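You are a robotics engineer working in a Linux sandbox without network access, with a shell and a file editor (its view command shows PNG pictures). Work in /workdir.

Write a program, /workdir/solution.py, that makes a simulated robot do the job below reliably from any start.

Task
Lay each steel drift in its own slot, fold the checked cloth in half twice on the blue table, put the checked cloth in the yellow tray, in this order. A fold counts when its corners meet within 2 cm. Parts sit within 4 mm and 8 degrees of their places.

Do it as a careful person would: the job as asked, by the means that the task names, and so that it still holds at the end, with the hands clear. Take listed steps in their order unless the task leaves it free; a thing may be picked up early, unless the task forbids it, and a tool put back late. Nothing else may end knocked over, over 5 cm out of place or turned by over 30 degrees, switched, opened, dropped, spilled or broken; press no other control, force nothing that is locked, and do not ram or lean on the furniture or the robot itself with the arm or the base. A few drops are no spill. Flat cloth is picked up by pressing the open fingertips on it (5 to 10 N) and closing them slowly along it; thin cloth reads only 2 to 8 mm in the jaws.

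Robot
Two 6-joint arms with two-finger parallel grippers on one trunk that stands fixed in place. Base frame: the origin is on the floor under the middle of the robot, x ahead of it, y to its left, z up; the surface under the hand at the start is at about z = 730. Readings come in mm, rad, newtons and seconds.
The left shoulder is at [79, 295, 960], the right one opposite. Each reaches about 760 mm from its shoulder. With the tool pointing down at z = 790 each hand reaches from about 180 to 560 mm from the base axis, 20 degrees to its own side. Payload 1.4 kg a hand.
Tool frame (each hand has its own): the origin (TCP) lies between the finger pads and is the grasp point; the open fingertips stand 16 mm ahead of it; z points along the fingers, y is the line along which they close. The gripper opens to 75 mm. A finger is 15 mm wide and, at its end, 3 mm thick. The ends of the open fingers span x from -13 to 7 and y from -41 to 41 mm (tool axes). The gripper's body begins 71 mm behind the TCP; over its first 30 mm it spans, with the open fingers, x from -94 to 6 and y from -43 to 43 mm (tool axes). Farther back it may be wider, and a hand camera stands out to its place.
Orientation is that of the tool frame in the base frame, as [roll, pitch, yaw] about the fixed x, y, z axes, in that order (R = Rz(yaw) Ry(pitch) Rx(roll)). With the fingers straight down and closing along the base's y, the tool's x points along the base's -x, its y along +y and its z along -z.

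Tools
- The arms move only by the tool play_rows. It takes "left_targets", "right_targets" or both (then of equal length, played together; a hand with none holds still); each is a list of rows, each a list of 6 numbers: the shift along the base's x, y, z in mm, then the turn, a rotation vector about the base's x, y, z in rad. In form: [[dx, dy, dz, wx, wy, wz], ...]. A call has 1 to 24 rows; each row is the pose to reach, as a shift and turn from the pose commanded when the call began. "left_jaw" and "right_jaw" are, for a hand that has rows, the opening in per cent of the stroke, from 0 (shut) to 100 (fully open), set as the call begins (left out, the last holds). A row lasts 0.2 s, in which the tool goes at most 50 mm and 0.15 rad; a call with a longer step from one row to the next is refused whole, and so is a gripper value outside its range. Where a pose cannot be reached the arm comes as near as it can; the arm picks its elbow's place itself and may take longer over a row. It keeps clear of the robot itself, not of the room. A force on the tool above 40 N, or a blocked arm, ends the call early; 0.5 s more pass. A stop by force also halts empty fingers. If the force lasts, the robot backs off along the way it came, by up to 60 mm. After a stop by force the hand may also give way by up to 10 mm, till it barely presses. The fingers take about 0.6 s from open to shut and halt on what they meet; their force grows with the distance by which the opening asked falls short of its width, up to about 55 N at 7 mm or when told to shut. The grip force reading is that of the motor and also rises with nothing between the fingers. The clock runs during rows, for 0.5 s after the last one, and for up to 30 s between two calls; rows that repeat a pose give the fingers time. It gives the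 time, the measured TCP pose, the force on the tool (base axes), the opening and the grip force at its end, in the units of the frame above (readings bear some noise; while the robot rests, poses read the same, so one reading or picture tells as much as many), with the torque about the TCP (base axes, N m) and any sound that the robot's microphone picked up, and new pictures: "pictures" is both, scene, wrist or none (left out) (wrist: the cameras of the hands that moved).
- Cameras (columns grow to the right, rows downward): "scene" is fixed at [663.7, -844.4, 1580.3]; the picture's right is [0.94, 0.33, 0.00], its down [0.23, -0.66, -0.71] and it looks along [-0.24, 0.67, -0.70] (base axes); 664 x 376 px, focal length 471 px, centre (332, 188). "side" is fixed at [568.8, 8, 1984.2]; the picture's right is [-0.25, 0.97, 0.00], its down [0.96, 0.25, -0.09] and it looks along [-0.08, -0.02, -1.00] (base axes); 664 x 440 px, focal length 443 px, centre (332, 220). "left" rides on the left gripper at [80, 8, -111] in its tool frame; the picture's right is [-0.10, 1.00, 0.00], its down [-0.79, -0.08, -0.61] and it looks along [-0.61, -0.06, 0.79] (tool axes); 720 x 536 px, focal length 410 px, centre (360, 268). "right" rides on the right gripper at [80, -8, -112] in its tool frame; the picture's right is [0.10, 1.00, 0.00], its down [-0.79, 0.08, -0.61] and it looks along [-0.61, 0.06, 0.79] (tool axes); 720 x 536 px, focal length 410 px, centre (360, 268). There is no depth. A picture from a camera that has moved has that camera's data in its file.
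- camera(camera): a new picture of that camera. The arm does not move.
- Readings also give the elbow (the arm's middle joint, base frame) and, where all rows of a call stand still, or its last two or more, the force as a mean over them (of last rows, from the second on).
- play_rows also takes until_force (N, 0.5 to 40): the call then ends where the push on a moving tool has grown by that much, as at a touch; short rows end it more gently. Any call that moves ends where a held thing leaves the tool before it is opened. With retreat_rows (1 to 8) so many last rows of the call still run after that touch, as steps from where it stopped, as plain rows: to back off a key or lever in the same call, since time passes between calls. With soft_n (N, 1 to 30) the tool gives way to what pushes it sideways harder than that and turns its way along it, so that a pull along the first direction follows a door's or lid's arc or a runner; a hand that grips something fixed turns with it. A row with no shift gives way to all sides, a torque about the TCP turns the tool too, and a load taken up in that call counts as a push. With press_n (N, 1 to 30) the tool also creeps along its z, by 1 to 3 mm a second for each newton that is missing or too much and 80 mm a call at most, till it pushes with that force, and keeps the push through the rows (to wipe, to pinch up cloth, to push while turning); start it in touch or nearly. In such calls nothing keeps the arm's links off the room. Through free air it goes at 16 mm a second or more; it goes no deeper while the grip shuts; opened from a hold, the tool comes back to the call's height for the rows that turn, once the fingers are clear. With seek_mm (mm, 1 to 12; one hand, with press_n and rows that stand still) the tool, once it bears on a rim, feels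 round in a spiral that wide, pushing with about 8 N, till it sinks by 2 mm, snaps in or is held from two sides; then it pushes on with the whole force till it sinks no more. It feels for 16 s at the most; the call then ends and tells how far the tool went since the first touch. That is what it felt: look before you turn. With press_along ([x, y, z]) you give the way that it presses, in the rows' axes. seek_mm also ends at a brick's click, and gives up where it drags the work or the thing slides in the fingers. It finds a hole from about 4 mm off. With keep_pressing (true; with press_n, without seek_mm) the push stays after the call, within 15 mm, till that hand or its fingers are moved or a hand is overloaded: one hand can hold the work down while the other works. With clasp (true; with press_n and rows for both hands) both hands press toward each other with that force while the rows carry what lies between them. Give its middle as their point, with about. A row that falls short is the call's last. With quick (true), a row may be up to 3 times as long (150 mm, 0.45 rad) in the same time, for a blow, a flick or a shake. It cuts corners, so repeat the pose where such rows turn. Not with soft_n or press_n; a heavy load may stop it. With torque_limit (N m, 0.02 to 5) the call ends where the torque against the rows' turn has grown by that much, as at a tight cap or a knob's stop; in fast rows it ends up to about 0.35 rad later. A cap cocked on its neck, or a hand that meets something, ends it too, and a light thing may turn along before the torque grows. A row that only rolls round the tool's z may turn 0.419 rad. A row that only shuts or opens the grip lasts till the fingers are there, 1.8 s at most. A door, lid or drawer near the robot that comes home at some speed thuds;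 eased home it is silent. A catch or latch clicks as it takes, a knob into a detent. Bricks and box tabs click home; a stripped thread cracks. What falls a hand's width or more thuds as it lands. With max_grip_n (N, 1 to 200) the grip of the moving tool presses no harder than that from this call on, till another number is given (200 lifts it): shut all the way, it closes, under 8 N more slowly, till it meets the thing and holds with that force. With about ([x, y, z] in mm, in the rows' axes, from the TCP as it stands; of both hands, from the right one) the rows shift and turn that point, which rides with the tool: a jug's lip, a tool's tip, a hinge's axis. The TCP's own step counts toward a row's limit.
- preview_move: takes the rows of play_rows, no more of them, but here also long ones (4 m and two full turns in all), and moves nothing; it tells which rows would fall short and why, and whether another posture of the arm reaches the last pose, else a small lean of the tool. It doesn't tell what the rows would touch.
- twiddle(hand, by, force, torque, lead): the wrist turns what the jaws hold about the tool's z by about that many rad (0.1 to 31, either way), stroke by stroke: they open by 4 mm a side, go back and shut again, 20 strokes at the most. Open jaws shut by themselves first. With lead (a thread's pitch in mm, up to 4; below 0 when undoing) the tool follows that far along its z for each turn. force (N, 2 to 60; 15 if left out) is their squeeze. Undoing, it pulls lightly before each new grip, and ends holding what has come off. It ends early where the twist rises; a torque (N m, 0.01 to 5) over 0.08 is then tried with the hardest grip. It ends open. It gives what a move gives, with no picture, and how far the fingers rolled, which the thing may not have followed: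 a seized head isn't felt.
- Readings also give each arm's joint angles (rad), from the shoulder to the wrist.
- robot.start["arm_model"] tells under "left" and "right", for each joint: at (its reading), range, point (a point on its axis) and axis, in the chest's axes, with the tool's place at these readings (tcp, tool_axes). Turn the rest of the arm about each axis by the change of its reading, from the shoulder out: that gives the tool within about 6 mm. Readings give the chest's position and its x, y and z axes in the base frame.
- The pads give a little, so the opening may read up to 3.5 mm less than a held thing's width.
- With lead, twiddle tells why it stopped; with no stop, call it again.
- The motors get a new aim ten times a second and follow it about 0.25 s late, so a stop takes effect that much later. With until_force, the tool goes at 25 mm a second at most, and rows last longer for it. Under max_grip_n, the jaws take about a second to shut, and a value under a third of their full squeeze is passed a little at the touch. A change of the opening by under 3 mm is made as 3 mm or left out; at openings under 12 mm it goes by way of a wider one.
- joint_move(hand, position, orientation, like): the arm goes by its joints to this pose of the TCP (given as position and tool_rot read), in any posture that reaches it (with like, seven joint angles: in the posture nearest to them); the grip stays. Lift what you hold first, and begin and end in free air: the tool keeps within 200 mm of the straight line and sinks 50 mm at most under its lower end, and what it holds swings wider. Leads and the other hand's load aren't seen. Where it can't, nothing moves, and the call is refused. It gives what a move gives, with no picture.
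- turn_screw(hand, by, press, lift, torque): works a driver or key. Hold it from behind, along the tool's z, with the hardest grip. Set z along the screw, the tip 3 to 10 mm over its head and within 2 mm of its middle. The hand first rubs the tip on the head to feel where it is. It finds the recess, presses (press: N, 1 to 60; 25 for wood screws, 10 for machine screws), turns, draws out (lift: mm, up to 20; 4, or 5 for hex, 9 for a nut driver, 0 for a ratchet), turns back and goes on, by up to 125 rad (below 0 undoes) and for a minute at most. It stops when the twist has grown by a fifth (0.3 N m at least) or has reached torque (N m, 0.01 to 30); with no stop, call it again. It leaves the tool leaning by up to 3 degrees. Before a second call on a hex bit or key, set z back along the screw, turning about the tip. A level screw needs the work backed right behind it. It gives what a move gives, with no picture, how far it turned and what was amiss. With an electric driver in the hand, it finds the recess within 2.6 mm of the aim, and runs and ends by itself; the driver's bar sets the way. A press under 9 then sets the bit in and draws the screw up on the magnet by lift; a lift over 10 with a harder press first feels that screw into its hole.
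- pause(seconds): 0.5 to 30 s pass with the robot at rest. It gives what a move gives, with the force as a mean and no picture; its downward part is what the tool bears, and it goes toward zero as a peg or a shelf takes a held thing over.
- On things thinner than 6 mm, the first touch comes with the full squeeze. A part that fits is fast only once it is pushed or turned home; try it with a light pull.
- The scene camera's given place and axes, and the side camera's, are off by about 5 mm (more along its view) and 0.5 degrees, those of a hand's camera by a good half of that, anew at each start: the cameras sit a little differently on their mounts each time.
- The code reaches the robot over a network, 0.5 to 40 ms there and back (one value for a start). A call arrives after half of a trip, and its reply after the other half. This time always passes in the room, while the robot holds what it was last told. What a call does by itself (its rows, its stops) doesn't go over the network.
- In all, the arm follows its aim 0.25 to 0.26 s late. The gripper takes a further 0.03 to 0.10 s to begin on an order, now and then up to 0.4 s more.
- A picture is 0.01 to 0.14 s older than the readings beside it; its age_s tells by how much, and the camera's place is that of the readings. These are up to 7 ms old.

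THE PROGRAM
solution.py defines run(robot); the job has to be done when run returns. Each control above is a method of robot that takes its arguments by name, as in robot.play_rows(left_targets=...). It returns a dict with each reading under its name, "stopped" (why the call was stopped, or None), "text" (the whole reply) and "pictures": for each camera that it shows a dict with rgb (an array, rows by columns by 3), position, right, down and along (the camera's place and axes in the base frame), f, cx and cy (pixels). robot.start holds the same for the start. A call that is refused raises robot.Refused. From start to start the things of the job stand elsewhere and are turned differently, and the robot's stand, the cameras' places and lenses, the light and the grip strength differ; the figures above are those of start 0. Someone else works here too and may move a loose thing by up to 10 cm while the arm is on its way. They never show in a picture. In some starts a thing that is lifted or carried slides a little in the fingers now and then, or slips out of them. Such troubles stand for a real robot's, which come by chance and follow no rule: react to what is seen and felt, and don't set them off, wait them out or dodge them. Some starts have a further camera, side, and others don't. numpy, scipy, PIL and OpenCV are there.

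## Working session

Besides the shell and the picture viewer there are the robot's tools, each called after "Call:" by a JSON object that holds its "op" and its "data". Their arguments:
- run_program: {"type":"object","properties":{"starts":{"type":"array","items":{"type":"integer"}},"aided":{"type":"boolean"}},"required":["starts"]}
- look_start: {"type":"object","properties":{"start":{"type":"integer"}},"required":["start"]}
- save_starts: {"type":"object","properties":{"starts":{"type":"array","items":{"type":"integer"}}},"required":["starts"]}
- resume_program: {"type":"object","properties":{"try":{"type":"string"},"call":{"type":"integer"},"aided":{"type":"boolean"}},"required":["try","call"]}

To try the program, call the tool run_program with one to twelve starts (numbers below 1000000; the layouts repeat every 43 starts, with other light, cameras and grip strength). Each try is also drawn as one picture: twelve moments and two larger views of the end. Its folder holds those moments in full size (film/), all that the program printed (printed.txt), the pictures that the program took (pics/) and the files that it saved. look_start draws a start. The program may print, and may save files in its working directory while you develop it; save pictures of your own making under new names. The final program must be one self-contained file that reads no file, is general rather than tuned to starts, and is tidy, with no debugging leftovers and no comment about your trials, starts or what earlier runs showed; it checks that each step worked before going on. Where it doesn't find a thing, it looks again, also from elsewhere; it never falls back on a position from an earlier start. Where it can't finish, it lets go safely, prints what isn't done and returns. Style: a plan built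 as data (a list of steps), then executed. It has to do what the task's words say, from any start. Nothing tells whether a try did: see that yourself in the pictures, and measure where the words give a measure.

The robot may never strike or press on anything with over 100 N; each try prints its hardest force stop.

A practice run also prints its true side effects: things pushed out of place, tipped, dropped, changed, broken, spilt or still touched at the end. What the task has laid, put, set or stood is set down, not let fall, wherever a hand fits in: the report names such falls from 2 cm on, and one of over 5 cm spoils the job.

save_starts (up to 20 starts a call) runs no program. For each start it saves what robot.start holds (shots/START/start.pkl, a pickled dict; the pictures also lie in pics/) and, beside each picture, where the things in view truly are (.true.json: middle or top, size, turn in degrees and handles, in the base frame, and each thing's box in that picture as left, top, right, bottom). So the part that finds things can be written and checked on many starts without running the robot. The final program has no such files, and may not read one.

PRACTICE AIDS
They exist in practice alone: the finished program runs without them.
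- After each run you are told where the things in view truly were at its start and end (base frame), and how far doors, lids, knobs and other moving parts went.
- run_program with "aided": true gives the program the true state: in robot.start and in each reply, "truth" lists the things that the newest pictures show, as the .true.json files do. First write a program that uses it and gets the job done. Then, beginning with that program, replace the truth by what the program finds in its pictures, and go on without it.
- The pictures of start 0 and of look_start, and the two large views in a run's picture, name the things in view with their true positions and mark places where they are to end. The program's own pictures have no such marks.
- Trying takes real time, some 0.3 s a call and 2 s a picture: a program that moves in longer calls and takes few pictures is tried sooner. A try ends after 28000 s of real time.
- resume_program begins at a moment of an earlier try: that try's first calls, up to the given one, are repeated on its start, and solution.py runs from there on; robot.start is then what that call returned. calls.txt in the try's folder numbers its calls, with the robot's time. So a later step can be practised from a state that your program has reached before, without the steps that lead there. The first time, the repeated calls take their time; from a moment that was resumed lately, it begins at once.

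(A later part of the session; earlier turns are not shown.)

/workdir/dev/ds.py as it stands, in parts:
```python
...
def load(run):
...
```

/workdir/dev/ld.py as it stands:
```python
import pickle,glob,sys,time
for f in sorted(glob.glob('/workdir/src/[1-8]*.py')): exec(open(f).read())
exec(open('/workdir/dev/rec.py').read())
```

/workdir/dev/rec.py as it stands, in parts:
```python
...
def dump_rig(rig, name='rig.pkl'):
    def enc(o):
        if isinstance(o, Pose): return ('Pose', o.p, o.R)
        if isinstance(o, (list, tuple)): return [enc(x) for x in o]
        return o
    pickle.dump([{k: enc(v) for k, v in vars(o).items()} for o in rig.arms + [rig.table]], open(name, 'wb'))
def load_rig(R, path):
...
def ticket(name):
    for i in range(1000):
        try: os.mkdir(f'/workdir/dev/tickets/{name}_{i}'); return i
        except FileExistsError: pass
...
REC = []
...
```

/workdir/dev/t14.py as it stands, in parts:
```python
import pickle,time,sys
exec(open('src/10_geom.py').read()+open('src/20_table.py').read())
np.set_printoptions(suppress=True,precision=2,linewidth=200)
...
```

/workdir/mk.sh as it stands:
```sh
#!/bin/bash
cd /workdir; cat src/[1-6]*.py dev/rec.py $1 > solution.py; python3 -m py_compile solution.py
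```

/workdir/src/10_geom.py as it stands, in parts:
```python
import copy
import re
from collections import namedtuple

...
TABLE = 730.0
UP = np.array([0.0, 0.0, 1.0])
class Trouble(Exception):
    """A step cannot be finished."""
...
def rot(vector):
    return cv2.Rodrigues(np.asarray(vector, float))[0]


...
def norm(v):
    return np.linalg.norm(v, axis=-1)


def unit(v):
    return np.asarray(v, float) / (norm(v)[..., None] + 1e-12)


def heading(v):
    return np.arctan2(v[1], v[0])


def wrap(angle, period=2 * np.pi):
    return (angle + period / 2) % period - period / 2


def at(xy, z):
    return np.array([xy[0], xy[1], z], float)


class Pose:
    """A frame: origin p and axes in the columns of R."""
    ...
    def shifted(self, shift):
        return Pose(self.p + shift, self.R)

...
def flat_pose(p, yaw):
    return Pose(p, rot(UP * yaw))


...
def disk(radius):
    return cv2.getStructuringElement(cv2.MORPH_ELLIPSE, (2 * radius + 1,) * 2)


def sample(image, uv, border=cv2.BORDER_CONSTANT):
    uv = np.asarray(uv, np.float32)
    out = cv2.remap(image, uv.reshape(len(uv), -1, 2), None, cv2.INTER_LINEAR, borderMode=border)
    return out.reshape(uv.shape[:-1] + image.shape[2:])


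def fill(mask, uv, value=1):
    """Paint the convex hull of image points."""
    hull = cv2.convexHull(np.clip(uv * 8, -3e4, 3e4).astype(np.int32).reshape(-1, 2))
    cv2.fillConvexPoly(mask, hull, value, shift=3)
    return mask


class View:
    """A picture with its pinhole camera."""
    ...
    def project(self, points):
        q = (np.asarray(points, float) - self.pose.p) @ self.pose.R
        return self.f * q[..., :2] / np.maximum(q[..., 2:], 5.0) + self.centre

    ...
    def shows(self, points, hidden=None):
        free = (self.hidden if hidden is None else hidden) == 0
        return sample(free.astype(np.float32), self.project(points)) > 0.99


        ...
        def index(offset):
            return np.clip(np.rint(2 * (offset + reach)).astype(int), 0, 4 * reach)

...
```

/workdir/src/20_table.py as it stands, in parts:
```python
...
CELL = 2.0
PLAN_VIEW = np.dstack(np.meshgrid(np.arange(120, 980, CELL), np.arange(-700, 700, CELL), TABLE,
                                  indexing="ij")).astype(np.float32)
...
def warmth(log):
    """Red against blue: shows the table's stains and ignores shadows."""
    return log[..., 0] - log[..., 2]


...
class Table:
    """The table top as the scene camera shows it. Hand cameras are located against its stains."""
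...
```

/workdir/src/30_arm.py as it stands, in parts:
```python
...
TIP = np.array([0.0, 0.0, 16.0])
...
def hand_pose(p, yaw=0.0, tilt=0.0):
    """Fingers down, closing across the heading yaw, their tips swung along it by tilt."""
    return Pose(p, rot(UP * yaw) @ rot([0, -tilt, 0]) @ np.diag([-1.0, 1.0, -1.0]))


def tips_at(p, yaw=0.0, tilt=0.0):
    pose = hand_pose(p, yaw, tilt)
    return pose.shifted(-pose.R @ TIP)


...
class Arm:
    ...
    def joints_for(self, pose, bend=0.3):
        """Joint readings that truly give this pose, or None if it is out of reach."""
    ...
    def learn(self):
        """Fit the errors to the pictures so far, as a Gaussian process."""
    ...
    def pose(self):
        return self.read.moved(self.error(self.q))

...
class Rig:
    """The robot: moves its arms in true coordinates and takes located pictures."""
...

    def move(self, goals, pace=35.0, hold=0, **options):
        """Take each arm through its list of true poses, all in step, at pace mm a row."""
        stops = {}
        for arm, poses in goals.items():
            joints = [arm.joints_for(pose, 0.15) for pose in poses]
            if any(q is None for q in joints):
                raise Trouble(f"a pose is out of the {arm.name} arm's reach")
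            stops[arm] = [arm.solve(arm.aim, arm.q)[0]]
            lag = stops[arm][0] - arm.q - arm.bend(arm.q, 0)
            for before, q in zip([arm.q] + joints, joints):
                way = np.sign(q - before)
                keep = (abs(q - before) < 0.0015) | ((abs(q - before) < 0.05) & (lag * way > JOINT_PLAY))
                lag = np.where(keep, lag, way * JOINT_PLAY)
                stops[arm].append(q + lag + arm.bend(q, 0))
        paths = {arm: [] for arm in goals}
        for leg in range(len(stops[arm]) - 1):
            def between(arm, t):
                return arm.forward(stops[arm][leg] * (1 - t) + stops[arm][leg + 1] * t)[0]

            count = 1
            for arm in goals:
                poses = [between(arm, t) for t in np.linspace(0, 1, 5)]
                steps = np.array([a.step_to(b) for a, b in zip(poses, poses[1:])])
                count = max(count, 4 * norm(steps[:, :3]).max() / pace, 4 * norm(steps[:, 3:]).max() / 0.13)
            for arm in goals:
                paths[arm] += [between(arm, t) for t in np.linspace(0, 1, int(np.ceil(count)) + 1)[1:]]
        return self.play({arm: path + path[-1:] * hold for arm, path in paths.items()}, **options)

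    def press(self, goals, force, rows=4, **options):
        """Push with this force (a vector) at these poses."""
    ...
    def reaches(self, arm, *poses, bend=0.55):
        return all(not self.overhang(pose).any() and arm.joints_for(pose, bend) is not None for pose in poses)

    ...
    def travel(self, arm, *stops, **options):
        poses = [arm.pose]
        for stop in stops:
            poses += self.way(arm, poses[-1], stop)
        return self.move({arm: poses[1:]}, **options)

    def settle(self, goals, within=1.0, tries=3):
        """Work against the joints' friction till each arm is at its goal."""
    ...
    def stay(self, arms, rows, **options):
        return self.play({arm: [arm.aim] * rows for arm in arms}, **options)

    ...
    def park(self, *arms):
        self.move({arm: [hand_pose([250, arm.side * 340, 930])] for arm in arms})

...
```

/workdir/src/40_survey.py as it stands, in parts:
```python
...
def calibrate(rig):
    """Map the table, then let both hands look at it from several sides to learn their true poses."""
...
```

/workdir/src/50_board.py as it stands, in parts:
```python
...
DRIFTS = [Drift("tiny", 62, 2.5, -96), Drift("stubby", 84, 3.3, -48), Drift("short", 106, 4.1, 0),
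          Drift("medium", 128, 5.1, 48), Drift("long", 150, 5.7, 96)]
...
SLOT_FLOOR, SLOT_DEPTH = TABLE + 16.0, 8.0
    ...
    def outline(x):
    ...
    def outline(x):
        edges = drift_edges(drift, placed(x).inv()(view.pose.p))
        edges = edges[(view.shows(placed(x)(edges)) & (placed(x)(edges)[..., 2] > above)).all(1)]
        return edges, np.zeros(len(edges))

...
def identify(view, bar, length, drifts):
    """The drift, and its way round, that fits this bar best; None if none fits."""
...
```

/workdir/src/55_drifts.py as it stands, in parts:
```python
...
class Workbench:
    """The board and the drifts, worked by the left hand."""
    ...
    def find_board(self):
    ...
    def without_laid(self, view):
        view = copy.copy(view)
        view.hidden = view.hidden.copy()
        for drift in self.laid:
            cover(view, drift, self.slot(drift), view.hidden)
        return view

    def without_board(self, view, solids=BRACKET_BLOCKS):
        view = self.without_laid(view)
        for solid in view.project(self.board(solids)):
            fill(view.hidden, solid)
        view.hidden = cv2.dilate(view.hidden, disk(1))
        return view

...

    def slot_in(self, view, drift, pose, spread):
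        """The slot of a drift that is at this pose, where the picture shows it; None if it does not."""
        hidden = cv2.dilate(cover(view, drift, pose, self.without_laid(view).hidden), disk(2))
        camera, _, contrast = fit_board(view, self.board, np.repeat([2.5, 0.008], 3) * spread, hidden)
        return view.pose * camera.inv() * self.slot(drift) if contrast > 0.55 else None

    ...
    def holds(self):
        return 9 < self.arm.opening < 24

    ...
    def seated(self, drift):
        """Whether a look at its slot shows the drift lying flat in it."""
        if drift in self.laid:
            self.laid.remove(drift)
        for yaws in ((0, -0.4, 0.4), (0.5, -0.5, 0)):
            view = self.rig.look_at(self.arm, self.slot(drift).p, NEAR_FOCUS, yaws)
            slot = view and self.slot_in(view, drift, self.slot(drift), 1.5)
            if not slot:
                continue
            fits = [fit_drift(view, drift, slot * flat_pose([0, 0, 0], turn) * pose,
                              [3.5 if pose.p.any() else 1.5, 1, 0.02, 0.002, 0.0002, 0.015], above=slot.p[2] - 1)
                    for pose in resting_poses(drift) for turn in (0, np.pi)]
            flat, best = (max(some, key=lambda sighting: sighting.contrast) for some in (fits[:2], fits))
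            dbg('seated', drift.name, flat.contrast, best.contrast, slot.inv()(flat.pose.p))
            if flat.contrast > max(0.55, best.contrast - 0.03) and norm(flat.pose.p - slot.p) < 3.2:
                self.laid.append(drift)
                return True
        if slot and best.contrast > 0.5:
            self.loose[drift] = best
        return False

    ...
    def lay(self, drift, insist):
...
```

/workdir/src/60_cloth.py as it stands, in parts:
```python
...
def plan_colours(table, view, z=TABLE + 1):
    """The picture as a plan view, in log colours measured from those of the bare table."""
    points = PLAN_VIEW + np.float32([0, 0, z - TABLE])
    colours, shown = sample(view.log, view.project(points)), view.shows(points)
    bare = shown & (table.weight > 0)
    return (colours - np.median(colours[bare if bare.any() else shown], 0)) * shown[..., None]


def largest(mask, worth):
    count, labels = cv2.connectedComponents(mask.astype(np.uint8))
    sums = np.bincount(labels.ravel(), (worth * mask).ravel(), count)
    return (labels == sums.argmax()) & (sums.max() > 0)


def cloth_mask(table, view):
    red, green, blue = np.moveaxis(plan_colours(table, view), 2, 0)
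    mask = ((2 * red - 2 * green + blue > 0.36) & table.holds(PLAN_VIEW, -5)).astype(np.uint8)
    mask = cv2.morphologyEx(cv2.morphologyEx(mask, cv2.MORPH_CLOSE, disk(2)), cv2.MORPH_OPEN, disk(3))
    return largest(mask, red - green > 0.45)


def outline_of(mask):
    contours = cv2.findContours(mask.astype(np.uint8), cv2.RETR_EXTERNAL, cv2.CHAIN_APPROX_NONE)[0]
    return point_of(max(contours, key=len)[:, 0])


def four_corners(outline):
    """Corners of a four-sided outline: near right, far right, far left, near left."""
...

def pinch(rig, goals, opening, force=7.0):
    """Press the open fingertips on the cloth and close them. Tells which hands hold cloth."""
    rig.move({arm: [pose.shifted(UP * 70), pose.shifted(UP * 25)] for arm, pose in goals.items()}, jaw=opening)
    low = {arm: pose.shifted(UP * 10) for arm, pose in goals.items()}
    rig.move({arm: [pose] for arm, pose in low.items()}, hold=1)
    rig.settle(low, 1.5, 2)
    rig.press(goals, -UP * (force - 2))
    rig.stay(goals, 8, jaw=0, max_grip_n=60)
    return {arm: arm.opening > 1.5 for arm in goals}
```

View /workdir/dev/m1.png

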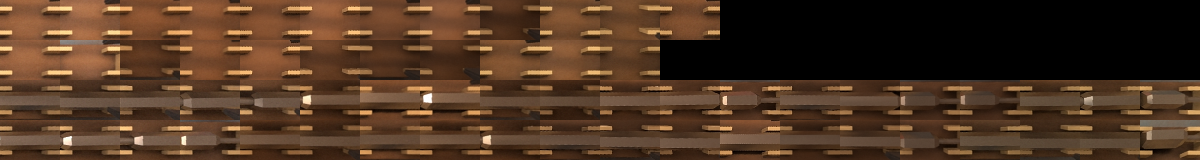

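```bash
cd /workdir && python3 - <<'E'
p='src/55_drifts.py'; s=open(p).read()
a=s.index('    def without_board'); b=s.index('    def slot_in(')
s=s[:a]+'''    def without_board(self, view, solids):
        view = self.without_laid(view)
        for solid in view.project(self.board(solids)):
            fill(view.hidden, solid)
        view.hidden = cv2.dilate(view.hidden, disk(1))
        return view

    def steel(self, view, seen):
        """Whether this is grey steel, rather than an empty slot that feigns a drift's outline."""
        board = self.board([[x, y, 0] for x in (-60, -10, 0, 10, 60) for y in range(-108, 109, 4)])
        body = seen.pose([[x, 0, 3] for x in np.linspace(5, seen.drift.length - 30, 25) - seen.drift.length / 2])
        wood, metal = (sample(warmth(view.log), view.project(points))[view.shows(points)] for points in (board, body))
        return len(wood) < 30 or len(metal) < 5 or np.percentile(wood, 70) - np.median(metal) > 0.22

    def recognise(self, view, bar, length):
        seen = identify(self.without_laid(view), bar, length, [drift for drift in DRIFTS if drift not in self.laid])
        return seen if seen and (bar.p[2] < SLOT_FLOOR or self.steel(view, seen)) else None

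'''+s[b:]
s=s.replace('''            if flat.contrast > max(0.55, best.contrast - 0.03) and''','''            if not self.steel(view, best):
                return False
            if flat.contrast > max(0.55, best.contrast - 0.03) and''')
open(p,'w').write(s)
E
python3 dev/t32.py
cat > dev/t34.py <<'E'
exec(open('dev/ld.py').read())
rig=load_rig(None,'runs/024_start0/rig2.pkl'); L,Rr=rig.arms
for a in rig.arms: a.fixes=[]; a.learn()
def way(a): return np.array([np.cos(a), np.sin(a)])
def leaned(p, yaw, tilt, toward, lean):
    R = rot(at(way(toward - np.pi / 2), 0) * lean) @ hand_pose(p, yaw, tilt).R
    return Pose(p - R @ TIP, R)
def bend(a,pose):
    q=a.joints_for(pose,.1); return 0 if q is None else q[2]
t0=time.time()
for tdeg in (55,65,75):
  t=np.radians(tdeg); print('t',tdeg)
  for nx in (430,455,480):
    out=[]
    for ny in (-120,-80,-40,0,40):
        N=np.array([nx,ny]); r=[]
        for a,tilt in ((Rr,.25),(L,0.0)):
            r.append(min(max(bend(a,leaned(at(N+s*way(t)+a.side*130*way(t+np.pi/2),731+h),t-np.pi/2,tilt,t,l)) for l in ls) for s,h,ls in ((100,165,(.2,.55)),(-80,12,(.3,.45)),(-100,22,(.1,.3)))))
        for a in (Rr,L):
            r.append(bend(a,tips_at(at(N+a.side*64*way(t),732),t+(a.side>0)*-np.pi,.47)))
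        out.append('%3d:'%ny+' '.join('%.1f'%x for x in r))
    print(' ',nx,' | '.join(out))
print(time.time()-t0)
E
python3 dev/t34.py
```

```text
runs/024_start3 36 ('long', np.float32(0.5074553), np.float64(0.9606028744233154))
runs/024_start3 36 None
runs/024_start3 53 ('long', np.float32(0.48417115), np.float64(0.9938519816385085))
runs/024_start3 53 None
runs/024_start20 48 ('long', np.float32(0.49856377), np.float64(1.2436447144186353))
runs/024_start20 48 None
[('long', 0.63, np.float64(1.67)), ('long', 0.63, np.float64(1.67))] long
[('long', 0.57, np.float64(1.51)), ('long', 0.57, np.float64(1.51))] medium
[('short', 0.68, np.float64(1.68)), ('short', 0.68, np.float64(1.68))] short
[('medium', 0.52, np.float64(1.24)), ('medium', 0.52, np.float64(1.24))] stubby
[('tiny', 0.7, np.float64(1.83)), ('tiny', 0.7, np.float64(1.83))] tiny
t 55
  430 -120:1.2 0.0 2.3 0.0 | -80:1.1 0.9 2.2 0.7 | -40:1.0 1.3 2.1 1.0 |   0:0.9 1.5 2.0 1.1 |  40:0.6 1.7 1.9 1.2
  455 -120:1.0 0.0 2.1 0.0 | -80:0.9 0.8 2.1 0.0 | -40:0.8 1.2 2.0 0.6 |   0:0.4 1.4 1.9 0.9 |  40:0.0 1.6 1.8 1.0
  480 -120:0.7 0.0 2.0 0.0 | -80:0.5 0.6 2.0 0.0 | -40:0.0 1.1 1.9 0.0 |   0:0.0 1.3 1.8 0.4 |  40:0.0 1.5 1.7 0.7
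t 65
  430 -120:1.1 0.0 2.2 0.8 | -80:1.0 0.0 2.1 1.0 | -40:0.8 1.0 2.1 1.2 |   0:0.6 1.3 2.0 1.3 |  40:0.0 1.5 1.9 1.4
  455 -120:0.8 0.0 2.1 0.0 | -80:0.7 0.0 2.0 0.8 | -40:0.2 0.9 1.9 1.0 |   0:0.0 1.2 1.9 1.1 |  40:0.0 1.5 1.7 1.2
  480 -120:0.0 0.0 1.9 0.0 | -80:0.0 0.0 1.9 0.0 | -40:0.0 0.7 1.8 0.7 |   0:0.0 1.1 1.7 0.9 |  40:0.0 1.4 1.6 1.0
t 75
  430 -120:0.9 0.0 2.1 1.1 | -80:0.8 0.0 2.0 1.2 | -40:0.5 0.5 2.0 1.4 |   0:0.0 1.0 1.9 1.5 |  40:0.0 1.3 1.8 1.6
  455 -120:0.6 0.0 1.9 0.8 | -80:0.0 0.0 1.9 1.1 | -40:0.0 0.0 1.8 1.2 |   0:0.0 0.9 1.8 1.3 |  40:0.0 1.2 1.7 1.4
  480 -120:0.0 0.0 1.8 0.3 | -80:0.0 0.0 1.8 0.8 | -40:0.0 0.0 1.7 1.0 |   0:0.0 0.7 1.6 1.1 |  40:0.0 1.1 1.5 1.2
4.687192678451538
```

```bash
cd /workdir && python3 - <<'E'
p='src/30_arm.py'; s=open(p).read()
s=s.replace('''    def move(self, goals, pace=35.0, hold=0, **options):
        """Take each arm through its list of true poses, all in step, at pace mm a row."""''','''    def move(self, goals, pace=35.0, hold=0, force=0.0, **options):
        """Take each arm through its list of true poses, all in step, at pace mm a row, pushing with force."""''')
s=s.replace("lag = stops[arm][0] - arm.q - arm.bend(arm.q, 0)","lag = stops[arm][0] - arm.q - arm.bend(arm.q, force)")
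s=s.replace("stops[arm].append(q + lag + arm.bend(q, 0))","stops[arm].append(q + lag + arm.bend(q, force))")
open(p,'w').write(s)
p='src/10_geom.py'; s=open(p).read()
s=s.replace('''def wrap(angle''','''def toward(angle):
    return np.array([np.cos(angle), np.sin(angle)])


def wrap(angle''')
open(p,'w').write(s)
p='src/60_cloth.py'; s=open(p).read()
s=s[:s.index('def pinch(')]
s+='''Patch = namedtuple("Patch", "centre yaw size filling")


def patch_of(mask):
    """The rectangle that a mask shows; its yaw is within 45 degrees of straight ahead."""
    c = four_corners(outline_of(mask))
    ahead, left = (c[1] - c[0] + c[2] - c[3]) / 2, (c[3] - c[0] + c[2] - c[1]) / 2
    yaw = heading(unit(ahead) * norm(ahead) + [left[1], -left[0]])
    return Patch(c.mean(0), yaw, np.array([norm(ahead), norm(left)]), mask.sum() * CELL ** 2 / norm(ahead) / norm(left))


def plan_points(patch, points):
    return flat_pose(at(patch.centre, 0), patch.yaw)(np.c_[points, np.zeros(len(points))])[:, :2]


def gap_to(patch, points):
    """How far the nearest of these points lies outside the rectangle."""
    local = (np.asarray(points)[:, :2] - patch.centre) @ rot(UP * patch.yaw)[:2, :2]
    return (abs(local) - patch.size / 2).max(1).min()


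def tray_mask(table, view):
    _, green, blue = np.moveaxis(plan_colours(table, view, TABLE + 15), 2, 0)
    mask = cv2.morphologyEx((green - blue > 0.55).astype(np.uint8), cv2.MORPH_OPEN, disk(2))
    return largest(mask * table.holds(PLAN_VIEW, -20), np.ones(mask.shape))
'''
open(p,'w').write(s)
open('src/65_fold.py','w').write('''

# ---------------------------------------------------------------- folding

Hold = namedtuple("Hold", "half yaws tilts")
LAY_DOWN = [(105, 168, 0.5), (100, 135, 0.5), (65, 120, 0.5), (-5, 60, 0.5), (-60, 14, 0.45), (-80, 12, 0.45)]
LEAVE = [(-103, 22, 0.3), (-90, 110, 0.0)]
X = dict(W2=75, F2=7, G2=60, slow=0, bias=0, half2=64)


def leaning(p, yaw, tilt, trail, lean):
    """A hand with its fingertips at p, swung toward the heading trail by lean."""
    R = rot(at(toward(trail - np.pi / 2), 0) * lean) @ hand_pose(p, yaw, tilt).R
    return Pose(p - R @ TIP, R)


class Laundry:
    """The cloth and the tray. A fold is made by pinching up the fold line with both hands,
    so that the halves hang together, and drawing them out onto the table."""

    def __init__(self, rig, board):
        self.rig, self.board = rig, board
        self.tray = None

    def find(self):
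        self.rig.park(*self.rig.arms)
        scene = self.rig.scene()
        self.tray = outline_of(tray_mask(self.rig.table, scene))
        self.mask = cloth_mask(self.rig.table, scene)
        return patch_of(self.mask)

    def hand(self, arm, p, yaw, tilt, trail, lean, bend=0.4):
        """The pose in reach that comes nearest to this lean and tilt, or None."""
        changes = [(more, extra) for more in np.arange(-0.4, 0.31, 0.1) for extra in (0, 0.1, 0.2, 0.3)] if lean else [(0, 0)]
        for more, extra in sorted(changes, key=norm):
            pose = leaning(p, yaw, tilt + extra, trail, lean + more)
            if self.rig.reaches(arm, pose, bend=bend):
                return pose
        return None

    def hands(self, hold, centre, trail, along, height, lean=0.0):
        """Both hands on the fold line, which runs across the heading trail."""
        poses = {}
        for arm, yaw, tilt in zip(self.rig.arms, hold.yaws, hold.tilts):
            p = centre + along * toward(trail) + arm.side * hold.half * toward(trail + np.pi / 2)
            poses[arm] = self.hand(arm, at(p, TABLE + 1 + height), trail + yaw, tilt, trail, lean)
            if poses[arm] is None:
                raise Trouble(f"the cloth is out of the {arm.name} arm's reach")
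        return poses

    def go(self, stops, **options):
        return self.rig.move({arm: [stop[arm] for stop in stops] for arm in stops[0]}, **options)

    def touch(self, goals, opening, force):
        """Come down from above and press the fingertips on at these poses."""
        def raised(height, away=0.0):
            middle = np.mean([pose.p for pose in goals.values()], 0)
            return {arm: pose.shifted(UP * height + away * unit(pose.p - middle)) for arm, pose in goals.items()}

        for arm, pose in raised(70, 25).items():
            self.rig.travel(arm, pose, jaw=opening)
        self.go([raised(30), raised(12)], pace=20, hold=1)
        self.rig.settle(raised(12), 1.5, 2)
        self.rig.press(goals, -UP * (force - 2), rows=5)

    def draw_near(self, cloth, distance):
        """Slide the open cloth toward the robot by its near edge."""
        spots = dict(zip(self.rig.arms, plan_points(cloth, np.array([[-1, 0.72], [-1, -0.72]]) * cloth.size / 2 + [22, 0])))
        stops = [{arm: tips_at(at(spot - [distance * t, 0], TABLE + 1), cloth.yaw, 0.3 - 0.2 * t)
                  for arm, spot in spots.items()} for t in np.linspace(0, 1, 4)]
        self.touch(stops[0], 50, 6)
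        self.go(stops[1:], pace=10, force=-4 * UP)
        self.go([{arm: pose.shifted(UP * height) for arm, pose in stops[-1].items()} for height in (15, 80)], pace=15)

    def places(self):
        """Where and which way the once folded cloth may be laid, the roomiest first."""
        table, scored = self.rig.table, []
        board = self.board([[x, y, 0] for x in np.linspace(-84, 84, 9) for y in (-114, 114)])
        for trail in np.radians([60, -60]):
            for x in (430, 440, 450, 460):
                for y in np.sign(trail) * np.arange(-60, 31, 10):
                    strip = Patch(np.array([x, y]), trail, np.array([215.0, 315.0]), 1)
                    room = min(gap_to(strip, board), gap_to(strip, self.tray), 25)
                    room += 0.5 * min(x - 180 - table.near_corner[0], 0)
                    scored.append((room - 0.1 * norm(strip.centre - [430, -10 * np.sign(trail)]) + 3 * (trail > 0), strip))
        return [strip for _, strip in sorted(scored, key=lambda entry: -entry[0])]

    def fold(self, hold, centre, trail, carry, place, laid, opening, force, thick):
        rig = self.rig
        turn = [self.hands(carry, place, (trail + laid) / 2, 40, 168, 0.4)]
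        down = [self.hands(carry, place, laid, along, height + thick, lean) for along, height, lean in LAY_DOWN]
        leave = [self.hands(carry, place, laid, along, height + thick, lean) for along, height, lean in LEAVE]
        up = [self.hands(hold, centre, trail, 0, 70, 0.1), self.hands(carry, centre, trail, 0, 168, 0.3)]
        self.touch(self.hands(hold, centre, trail, 0, 0), opening, force)
        if thick and X['slow']:
            for jaw in np.arange(opening - 10, 12, -10):
                rig.stay(rig.arms, 1, jaw=jaw)
        rig.stay(rig.arms, 8, jaw=0, max_grip_n=X['G2'] if thick else 60)
        truth('pinched', rig)
        self.go(up[:1], pace=12)
        truth('lifted', rig)
        self.go(up[1:] + turn + down[:1], pace=15, hold=3)
        truth('hanging', rig)
        self.go(down[1:], pace=15)
        rig.stay(rig.arms, 4, jaw=20 + 3 * thick)
        self.go(leave, pace=15)

    def first_fold(self):
        cloth = self.find()
        dbg('cloth', cloth.centre, cloth.yaw, cloth.size, cloth.filling)
        if cloth.centre[0] > 492:
            self.draw_near(cloth, cloth.centre[0] - max(self.rig.table.near_corner[0] + 172, 455) + 5)
            cloth = self.find()
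            dbg('cloth', cloth.centre, cloth.yaw, cloth.size, cloth.filling)
        for strip in self.places():
            way = int(np.sign(strip.yaw))
            hold, carry = (Hold(132, [-way * np.pi / 2] * 2, tilts[::way]) for tilts in ((0.3, 0.1), (0.1, 0.25)))
            try:
                for row in LAY_DOWN + LEAVE:
                    self.hands(carry, strip.centre, strip.yaw, *row)
                self.hands(hold, cloth.centre, cloth.yaw, 0, 0)
            except Trouble:
                continue
            dbg('strip', strip.centre, strip.yaw)
            return self.fold(hold, cloth.centre, cloth.yaw, carry, strip.centre, strip.yaw, 55, 7, 0)
        raise Trouble("there is no room to fold the cloth")

    def second_fold(self):
        strip = self.find()
        dbg('cloth', strip.centre, strip.yaw, strip.size, strip.filling)
        trail = wrap(strip.yaw + np.pi / 2 * (strip.size[1] > strip.size[0]), np.pi)
        hold = Hold(X['half2'], [-np.pi / 2, np.pi / 2], [0.47, 0.47])
        centre = strip.centre + X['bias'] * toward(trail)
        self.fold(hold, centre, trail, hold, np.array([445, strip.centre[1] - 10]), 0.0, X['W2'], X['F2'], 2)
''')
open('dev/rec.py','a').write('''
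def truth(tag, rig, pictures='both'):
    R = REC[0]
    if not R.truth: return
    rig.stay(rig.arms, 1, pictures=pictures); t = R.truth['checked cloth']; c = np.array(t['own_corners'])
    dbg('T', tag, ' '.join(','.join(str(int(v)) for v in p) for p in c - [0, 0, 731]), 'top', t.get('top_z'), 'pairs', int(norm(c[0] - c[3])), int(norm(c[1] - c[2])), 'all', int(norm(c[:, None] - c).max()), 'jaws', *[a.opening for a in rig.arms])
''')
E
cat > dev/e17.py <<'E'
def go(R):
    k = ticket('h'); X.update([dict(), dict(G2=15), dict(F2=10, slow=1), dict(F2=5, G2=15, slow=1), dict(F2=10, G2=20), dict(G2=7), dict(W2=65, G2=25, slow=1), dict(F2=14)][k]); dbg('V', k, X)
    rig = Rig(R); calibrate(rig); dump_rig(rig); B = Workbench(rig); B.find_board(); dbg('board', B.board.p, B.board.yaw)
    for insist in (False, True):
        for d in DRIFTS[::-1]: B.lay(d, insist)
    rig.park(*rig.arms); dump_rig(rig, 'rig2.pkl'); dbg('done')
    C = Laundry(rig, B.board); C.first_fold(); C.find(); truth('fold1', rig); dump_rig(rig, 'rig3.pkl')
    C.second_fold(); p = C.find(); dbg('cloth', p.centre, p.yaw, p.size, p.filling); truth('fold2', rig); dump_rig(rig, 'rig4.pkl')
E
cat > dev/t35.py <<'E'
# dry run of the cloth planning on saved starts
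exec(open('dev/ld.py').read())
import json
dbg=lambda *a: None; truth=lambda *a,**k: None
for s in map(int,sys.argv[1:]):
    st=pickle.load(open(f'shots/{s}/start.pkl','rb'))
    class R: start=st
    rig=Rig(R); scene=View(st['pictures']['scene']); rig.table=Table(scene)
    T=json.load(open(f'shots/{s}/pics/000_scene.true.json')); T=T if isinstance(T,list) else [v for v in T.values() if isinstance(v,list)][0]
    tab=[x for x in T if x['name']=='blue table'][0]['top']; cl=[x for x in T if x['name']=='checked cloth'][0]; c=np.array(cl['own_corners'])[:,:2]
    bad=[]
    def move(goals,**k):
        for a,ps in goals.items():
            for p in ps:
                if a.joints_for(p,.3) is None: bad.append((a.name,p.p.astype(int).tolist()))
    rig.move=move; rig.travel=lambda a,*p,**k:move({a:p}); rig.settle=rig.press=rig.stay=lambda *a,**k:None
    C=Laundry(rig,flat_pose([tab[0]+35,tab[1]+255,746],0)); C.tray=outline_of(tray_mask(rig.table,scene))
    state=[Patch(c.mean(0),heading(c[2]-c[1]),np.array([315.,315]),1)]
    C.find=lambda:state[0]
    dn=C.draw_near; fo=C.fold; info=[]
    def draw(cloth,d): dn(cloth,d); state[0]=cloth._replace(centre=cloth.centre-[d,0]); info.append(f'drag {d:.0f}')
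    def fold(hold,centre,trail,carry,place,laid,*a): info.append(f'{place} {np.degrees(laid):.0f}'); fo(hold,centre,trail,carry,place,laid,*a); state[0]=Patch(place,laid,np.array([157.,315]),1)
    C.draw_near=draw; C.fold=fold; t0=time.time()
    try: C.first_fold(); C.second_fold()
    except Trouble as e: info.append(str(e))
    print(s,tab[:2],c.mean(0).astype(int),info,bad,round(time.time()-t0))
E
python3 dev/t35.py 0 2 3 8 12 14 15 17 18 20 23 32 33 34 35 37 39 5 36
```

```text
0 [545.0, -15.0] [494 -94] ['drag 44', '[450. -10.] 60', '[445. -20.] 0'] [] 1
2 [595.0, -15.0] [518 -72] ['drag 33', '[460. -10.] 60', '[445. -20.] 0'] [] 1
3 [545.0, 35.0] [437 -30] ['[460.   0.] 60', '[445. -10.] 0'] [] 1
8 [595.0, 35.0] [564 -28] ['drag 69', '[460. -10.] 60', '[445. -20.] 0'] [] 1
12 [595.0, -15.0] [603 -86] ['drag 134', '[460. -10.] 60', '[445. -20.] 0'] [] 1
14 [495.0, 35.0] [443 -48] ['[430. -10.] 60', '[445. -20.] 0'] [] 1
15 [595.0, -65.0] [ 576 -138] ['drag 83', '[460. -30.] 60', '[445. -40.] 0'] [] 1
17 [495.0, 35.0] [480 -16] ['[430. -10.] 60', '[445. -20.] 0'] [] 1
18 [495.0, -15.0] [437 -84] ['[430. -20.] 60', '[445. -30.] 0'] [] 1
20 [545.0, 85.0] [487  15] ['[430.  10.] -60', "the cloth is out of the left arm's reach"] [] 0
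23 [545.0, -65.0] [ 466 -125] ['[450. -50.] 60', '[445. -60.] 0'] [] 1
32 [595.0, -65.0] [ 487 -137] ['[460. -30.] 60', '[445. -40.] 0'] [] 1
33 [595.0, 85.0] [588  33] ['drag 101', '[460.  30.] 60', "the cloth is out of the right arm's reach"] [] 1
34 [495.0, 85.0] [428  27] ['[450.  10.] 60', '[445.   0.] 0'] [] 1
35 [545.0, 85.0] [467   6] ['[430.  30.] 60', '[445.  20.] 0'] [] 3
37 [495.0, 35.0] [404 -37] ['[430. -10.] 60', '[445. -20.] 0'] [] 0
39 [595.0, 35.0] [582 -30] ['drag 107', '[460. -10.] 60', '[445. -20.] 0'] [] 0
5 [545.0, -15.0] [521 -91] ['drag 72', '[460. -10.] 60', '[445. -20.] 0'] [] 0
36 [595.0, 35.0] [519 -25] ['drag 28', '[460. -10.] 60', '[445. -20.] 0'] [] 1
```

```bash
cd /workdir && sed -i 's|raise Trouble(f"the cloth is out of the {arm.name} arm.s reach")|raise Trouble(f"the cloth is out of the {arm.name} arm'"'"'s reach" + str((p.astype(int), height, round(trail, 2), lean)))|' src/65_fold.py && python3 dev/t35.py 20 33 38
```

```text
20 [545.0, 85.0] [487  15] ['[430.  10.] -60', "the cloth is out of the left arm's reach(array([471, 146]), 168, np.float64(0.12), 0.3)"] [] 0
33 [595.0, 85.0] [588  33] ['drag 101', '[460.  30.] 60', "the cloth is out of the right arm's reach(array([483, -98]), 168, np.float64(-0.03), 0.3)"] [] 1
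38 [545.0, 85.0] [471  20] ['[440.  20.] 60', '[445.  10.] 0'] [] 1
```

```bash
cd /workdir && python3 - <<'E'
p='src/65_fold.py'; s=open(p).read()
a=s.index('    def hand(self'); b=s.index('    def hands(self')
s=s[:a]+'''    def hand(self, arm, p, yaw, tilt, trail, lean):
        """The pose in reach that comes nearest to this yaw, tilt and lean, or None."""
        changes = itertools.product((0, 0.12, -0.12), (0, 0.1, 0.2, 0.3), (0, 0.15, -0.15, -0.3) if lean else (0,))
        for change in sorted(changes, key=lambda change: norm(np.multiply(change, [2, 1, 1]))):
            pose = leaning(p, yaw + change[0], tilt + change[1], trail, lean + change[2])
            if self.rig.reaches(arm, pose, bend=0.4):
                return pose
        return None

'''+s[b:]
s=s.replace(' + str((p.astype(int), height, round(trail, 2), lean))','')
a=s.index('    def fold(self'); b=s.index('    def first_fold')
s=s[:a]+'''    def route(self, hold, centre, trail, carry, place, laid, thick):
        """The hands' stops for a fold: the pinch, the way up and round, the way down, and the way off."""
        return Route(self.hands(hold, centre, trail, 0, 0),
                     [self.hands(hold, centre, trail, 0, 70, 0.1),
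                      self.hands(carry, centre * 0.8 + place * 0.2, trail * 0.85 + laid * 0.15, 0, 168, 0.3),
                      self.hands(carry, place, (trail + laid) / 2, 40, 168, 0.4),
                      self.hands(carry, place, laid, 105, 168, 0.5)],
                     *([self.hands(carry, place, laid, along, height + thick, lean) for along, height, lean in rows]
                       for rows in (LAY_DOWN, LEAVE)))

    def fold(self, route, opening, force, thick):
        rig = self.rig
        self.touch(route.pinch, opening, force)
        if thick and X['slow']:
            for jaw in np.arange(opening - 10, 12, -10):
                rig.stay(rig.arms, 1, jaw=jaw)
        rig.stay(rig.arms, 8, jaw=0, max_grip_n=X['G2'] if thick else 60)
        truth('pinched', rig)
        self.go(route.up[:1], pace=12)
        truth('lifted', rig)
        self.go(route.up[1:], pace=15, hold=3)
        truth('hanging', rig)
        self.go(route.down, pace=15)
        rig.stay(rig.arms, 4, jaw=20 + 3 * thick)
        self.go(route.off, pace=15)

'''+s[b:]
s=s.replace('''                for row in LAY_DOWN + LEAVE:
                    self.hands(carry, strip.centre, strip.yaw, *row)
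                self.hands(hold, cloth.centre, cloth.yaw, 0, 0)
''','''                route = self.route(hold, cloth.centre, cloth.yaw, carry, strip.centre, strip.yaw, 0)
''')
s=s.replace("self.fold(hold, cloth.centre, cloth.yaw, carry, strip.centre, strip.yaw, 55, 7, 0)","self.fold(route, 55, 7, 0)")
s=s.replace("self.fold(hold, centre, trail, hold, np.array([445, strip.centre[1] - 10]), 0.0, X['W2'], X['F2'], 2)","self.fold(self.route(hold, centre, trail, hold, np.array([445, strip.centre[1] - 10]), 0.0, 2), X['W2'], X['F2'], 2)")
s=s.replace("LAY_DOWN = [(105, 168, 0.5), (100,","Route = namedtuple(\"Route\", \"pinch up down off\")\nLAY_DOWN = [(100,")
open(p,'w').write(s)
p='src/10_geom.py'; s=open(p).read(); s=s.replace("import re\n","import itertools\nimport re\n"); open(p,'w').write(s)
p='dev/t35.py'; s=open(p).read()
s=s.replace("def fold(hold,centre,trail,carry,place,laid,*a): info.append(f'{place} {np.degrees(laid):.0f}'); fo(hold,centre,trail,carry,place,laid,*a);","def fold(hold,centre,trail,carry,place,laid,*a): r=ro(hold,centre,trail,carry,place,laid,*a); info.append(f'{place} {np.degrees(laid):.0f}');").replace("np.array([157.,315]),1)\n","np.array([157.,315]),1); return r\n").replace("fo=C.fold","ro=C.route").replace("C.fold=fold","C.route=fold")
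open(p,'w').write(s)
E
python3 dev/t35.py 20 33 38 35 12 15 32; ./mk.sh dev/e17.py
```

```text
20 [545.0, 85.0] [487  15] ['[430.  10.] -60', '[445.   0.] 0'] [] 0
33 [595.0, 85.0] [588  33] ['drag 101', '[460.  30.] 60', '[445.  20.] 0'] [] 1
38 [545.0, 85.0] [471  20] ['[440.  20.] 60', '[445.  10.] 0'] [] 0
35 [545.0, 85.0] [467   6] ['[430.  10.] -60', '[445.   0.] 0'] [] 0
12 [595.0, -15.0] [603 -86] ['drag 134', '[460. -10.] 60', '[445. -20.] 0'] [] 0
15 [595.0, -65.0] [ 576 -138] ['drag 83', '[460. -30.] 60', '[445. -40.] 0'] [] 0
32 [595.0, -65.0] [ 487 -137] ['[460. -30.] 60', '[445. -40.] 0'] [] 0
```

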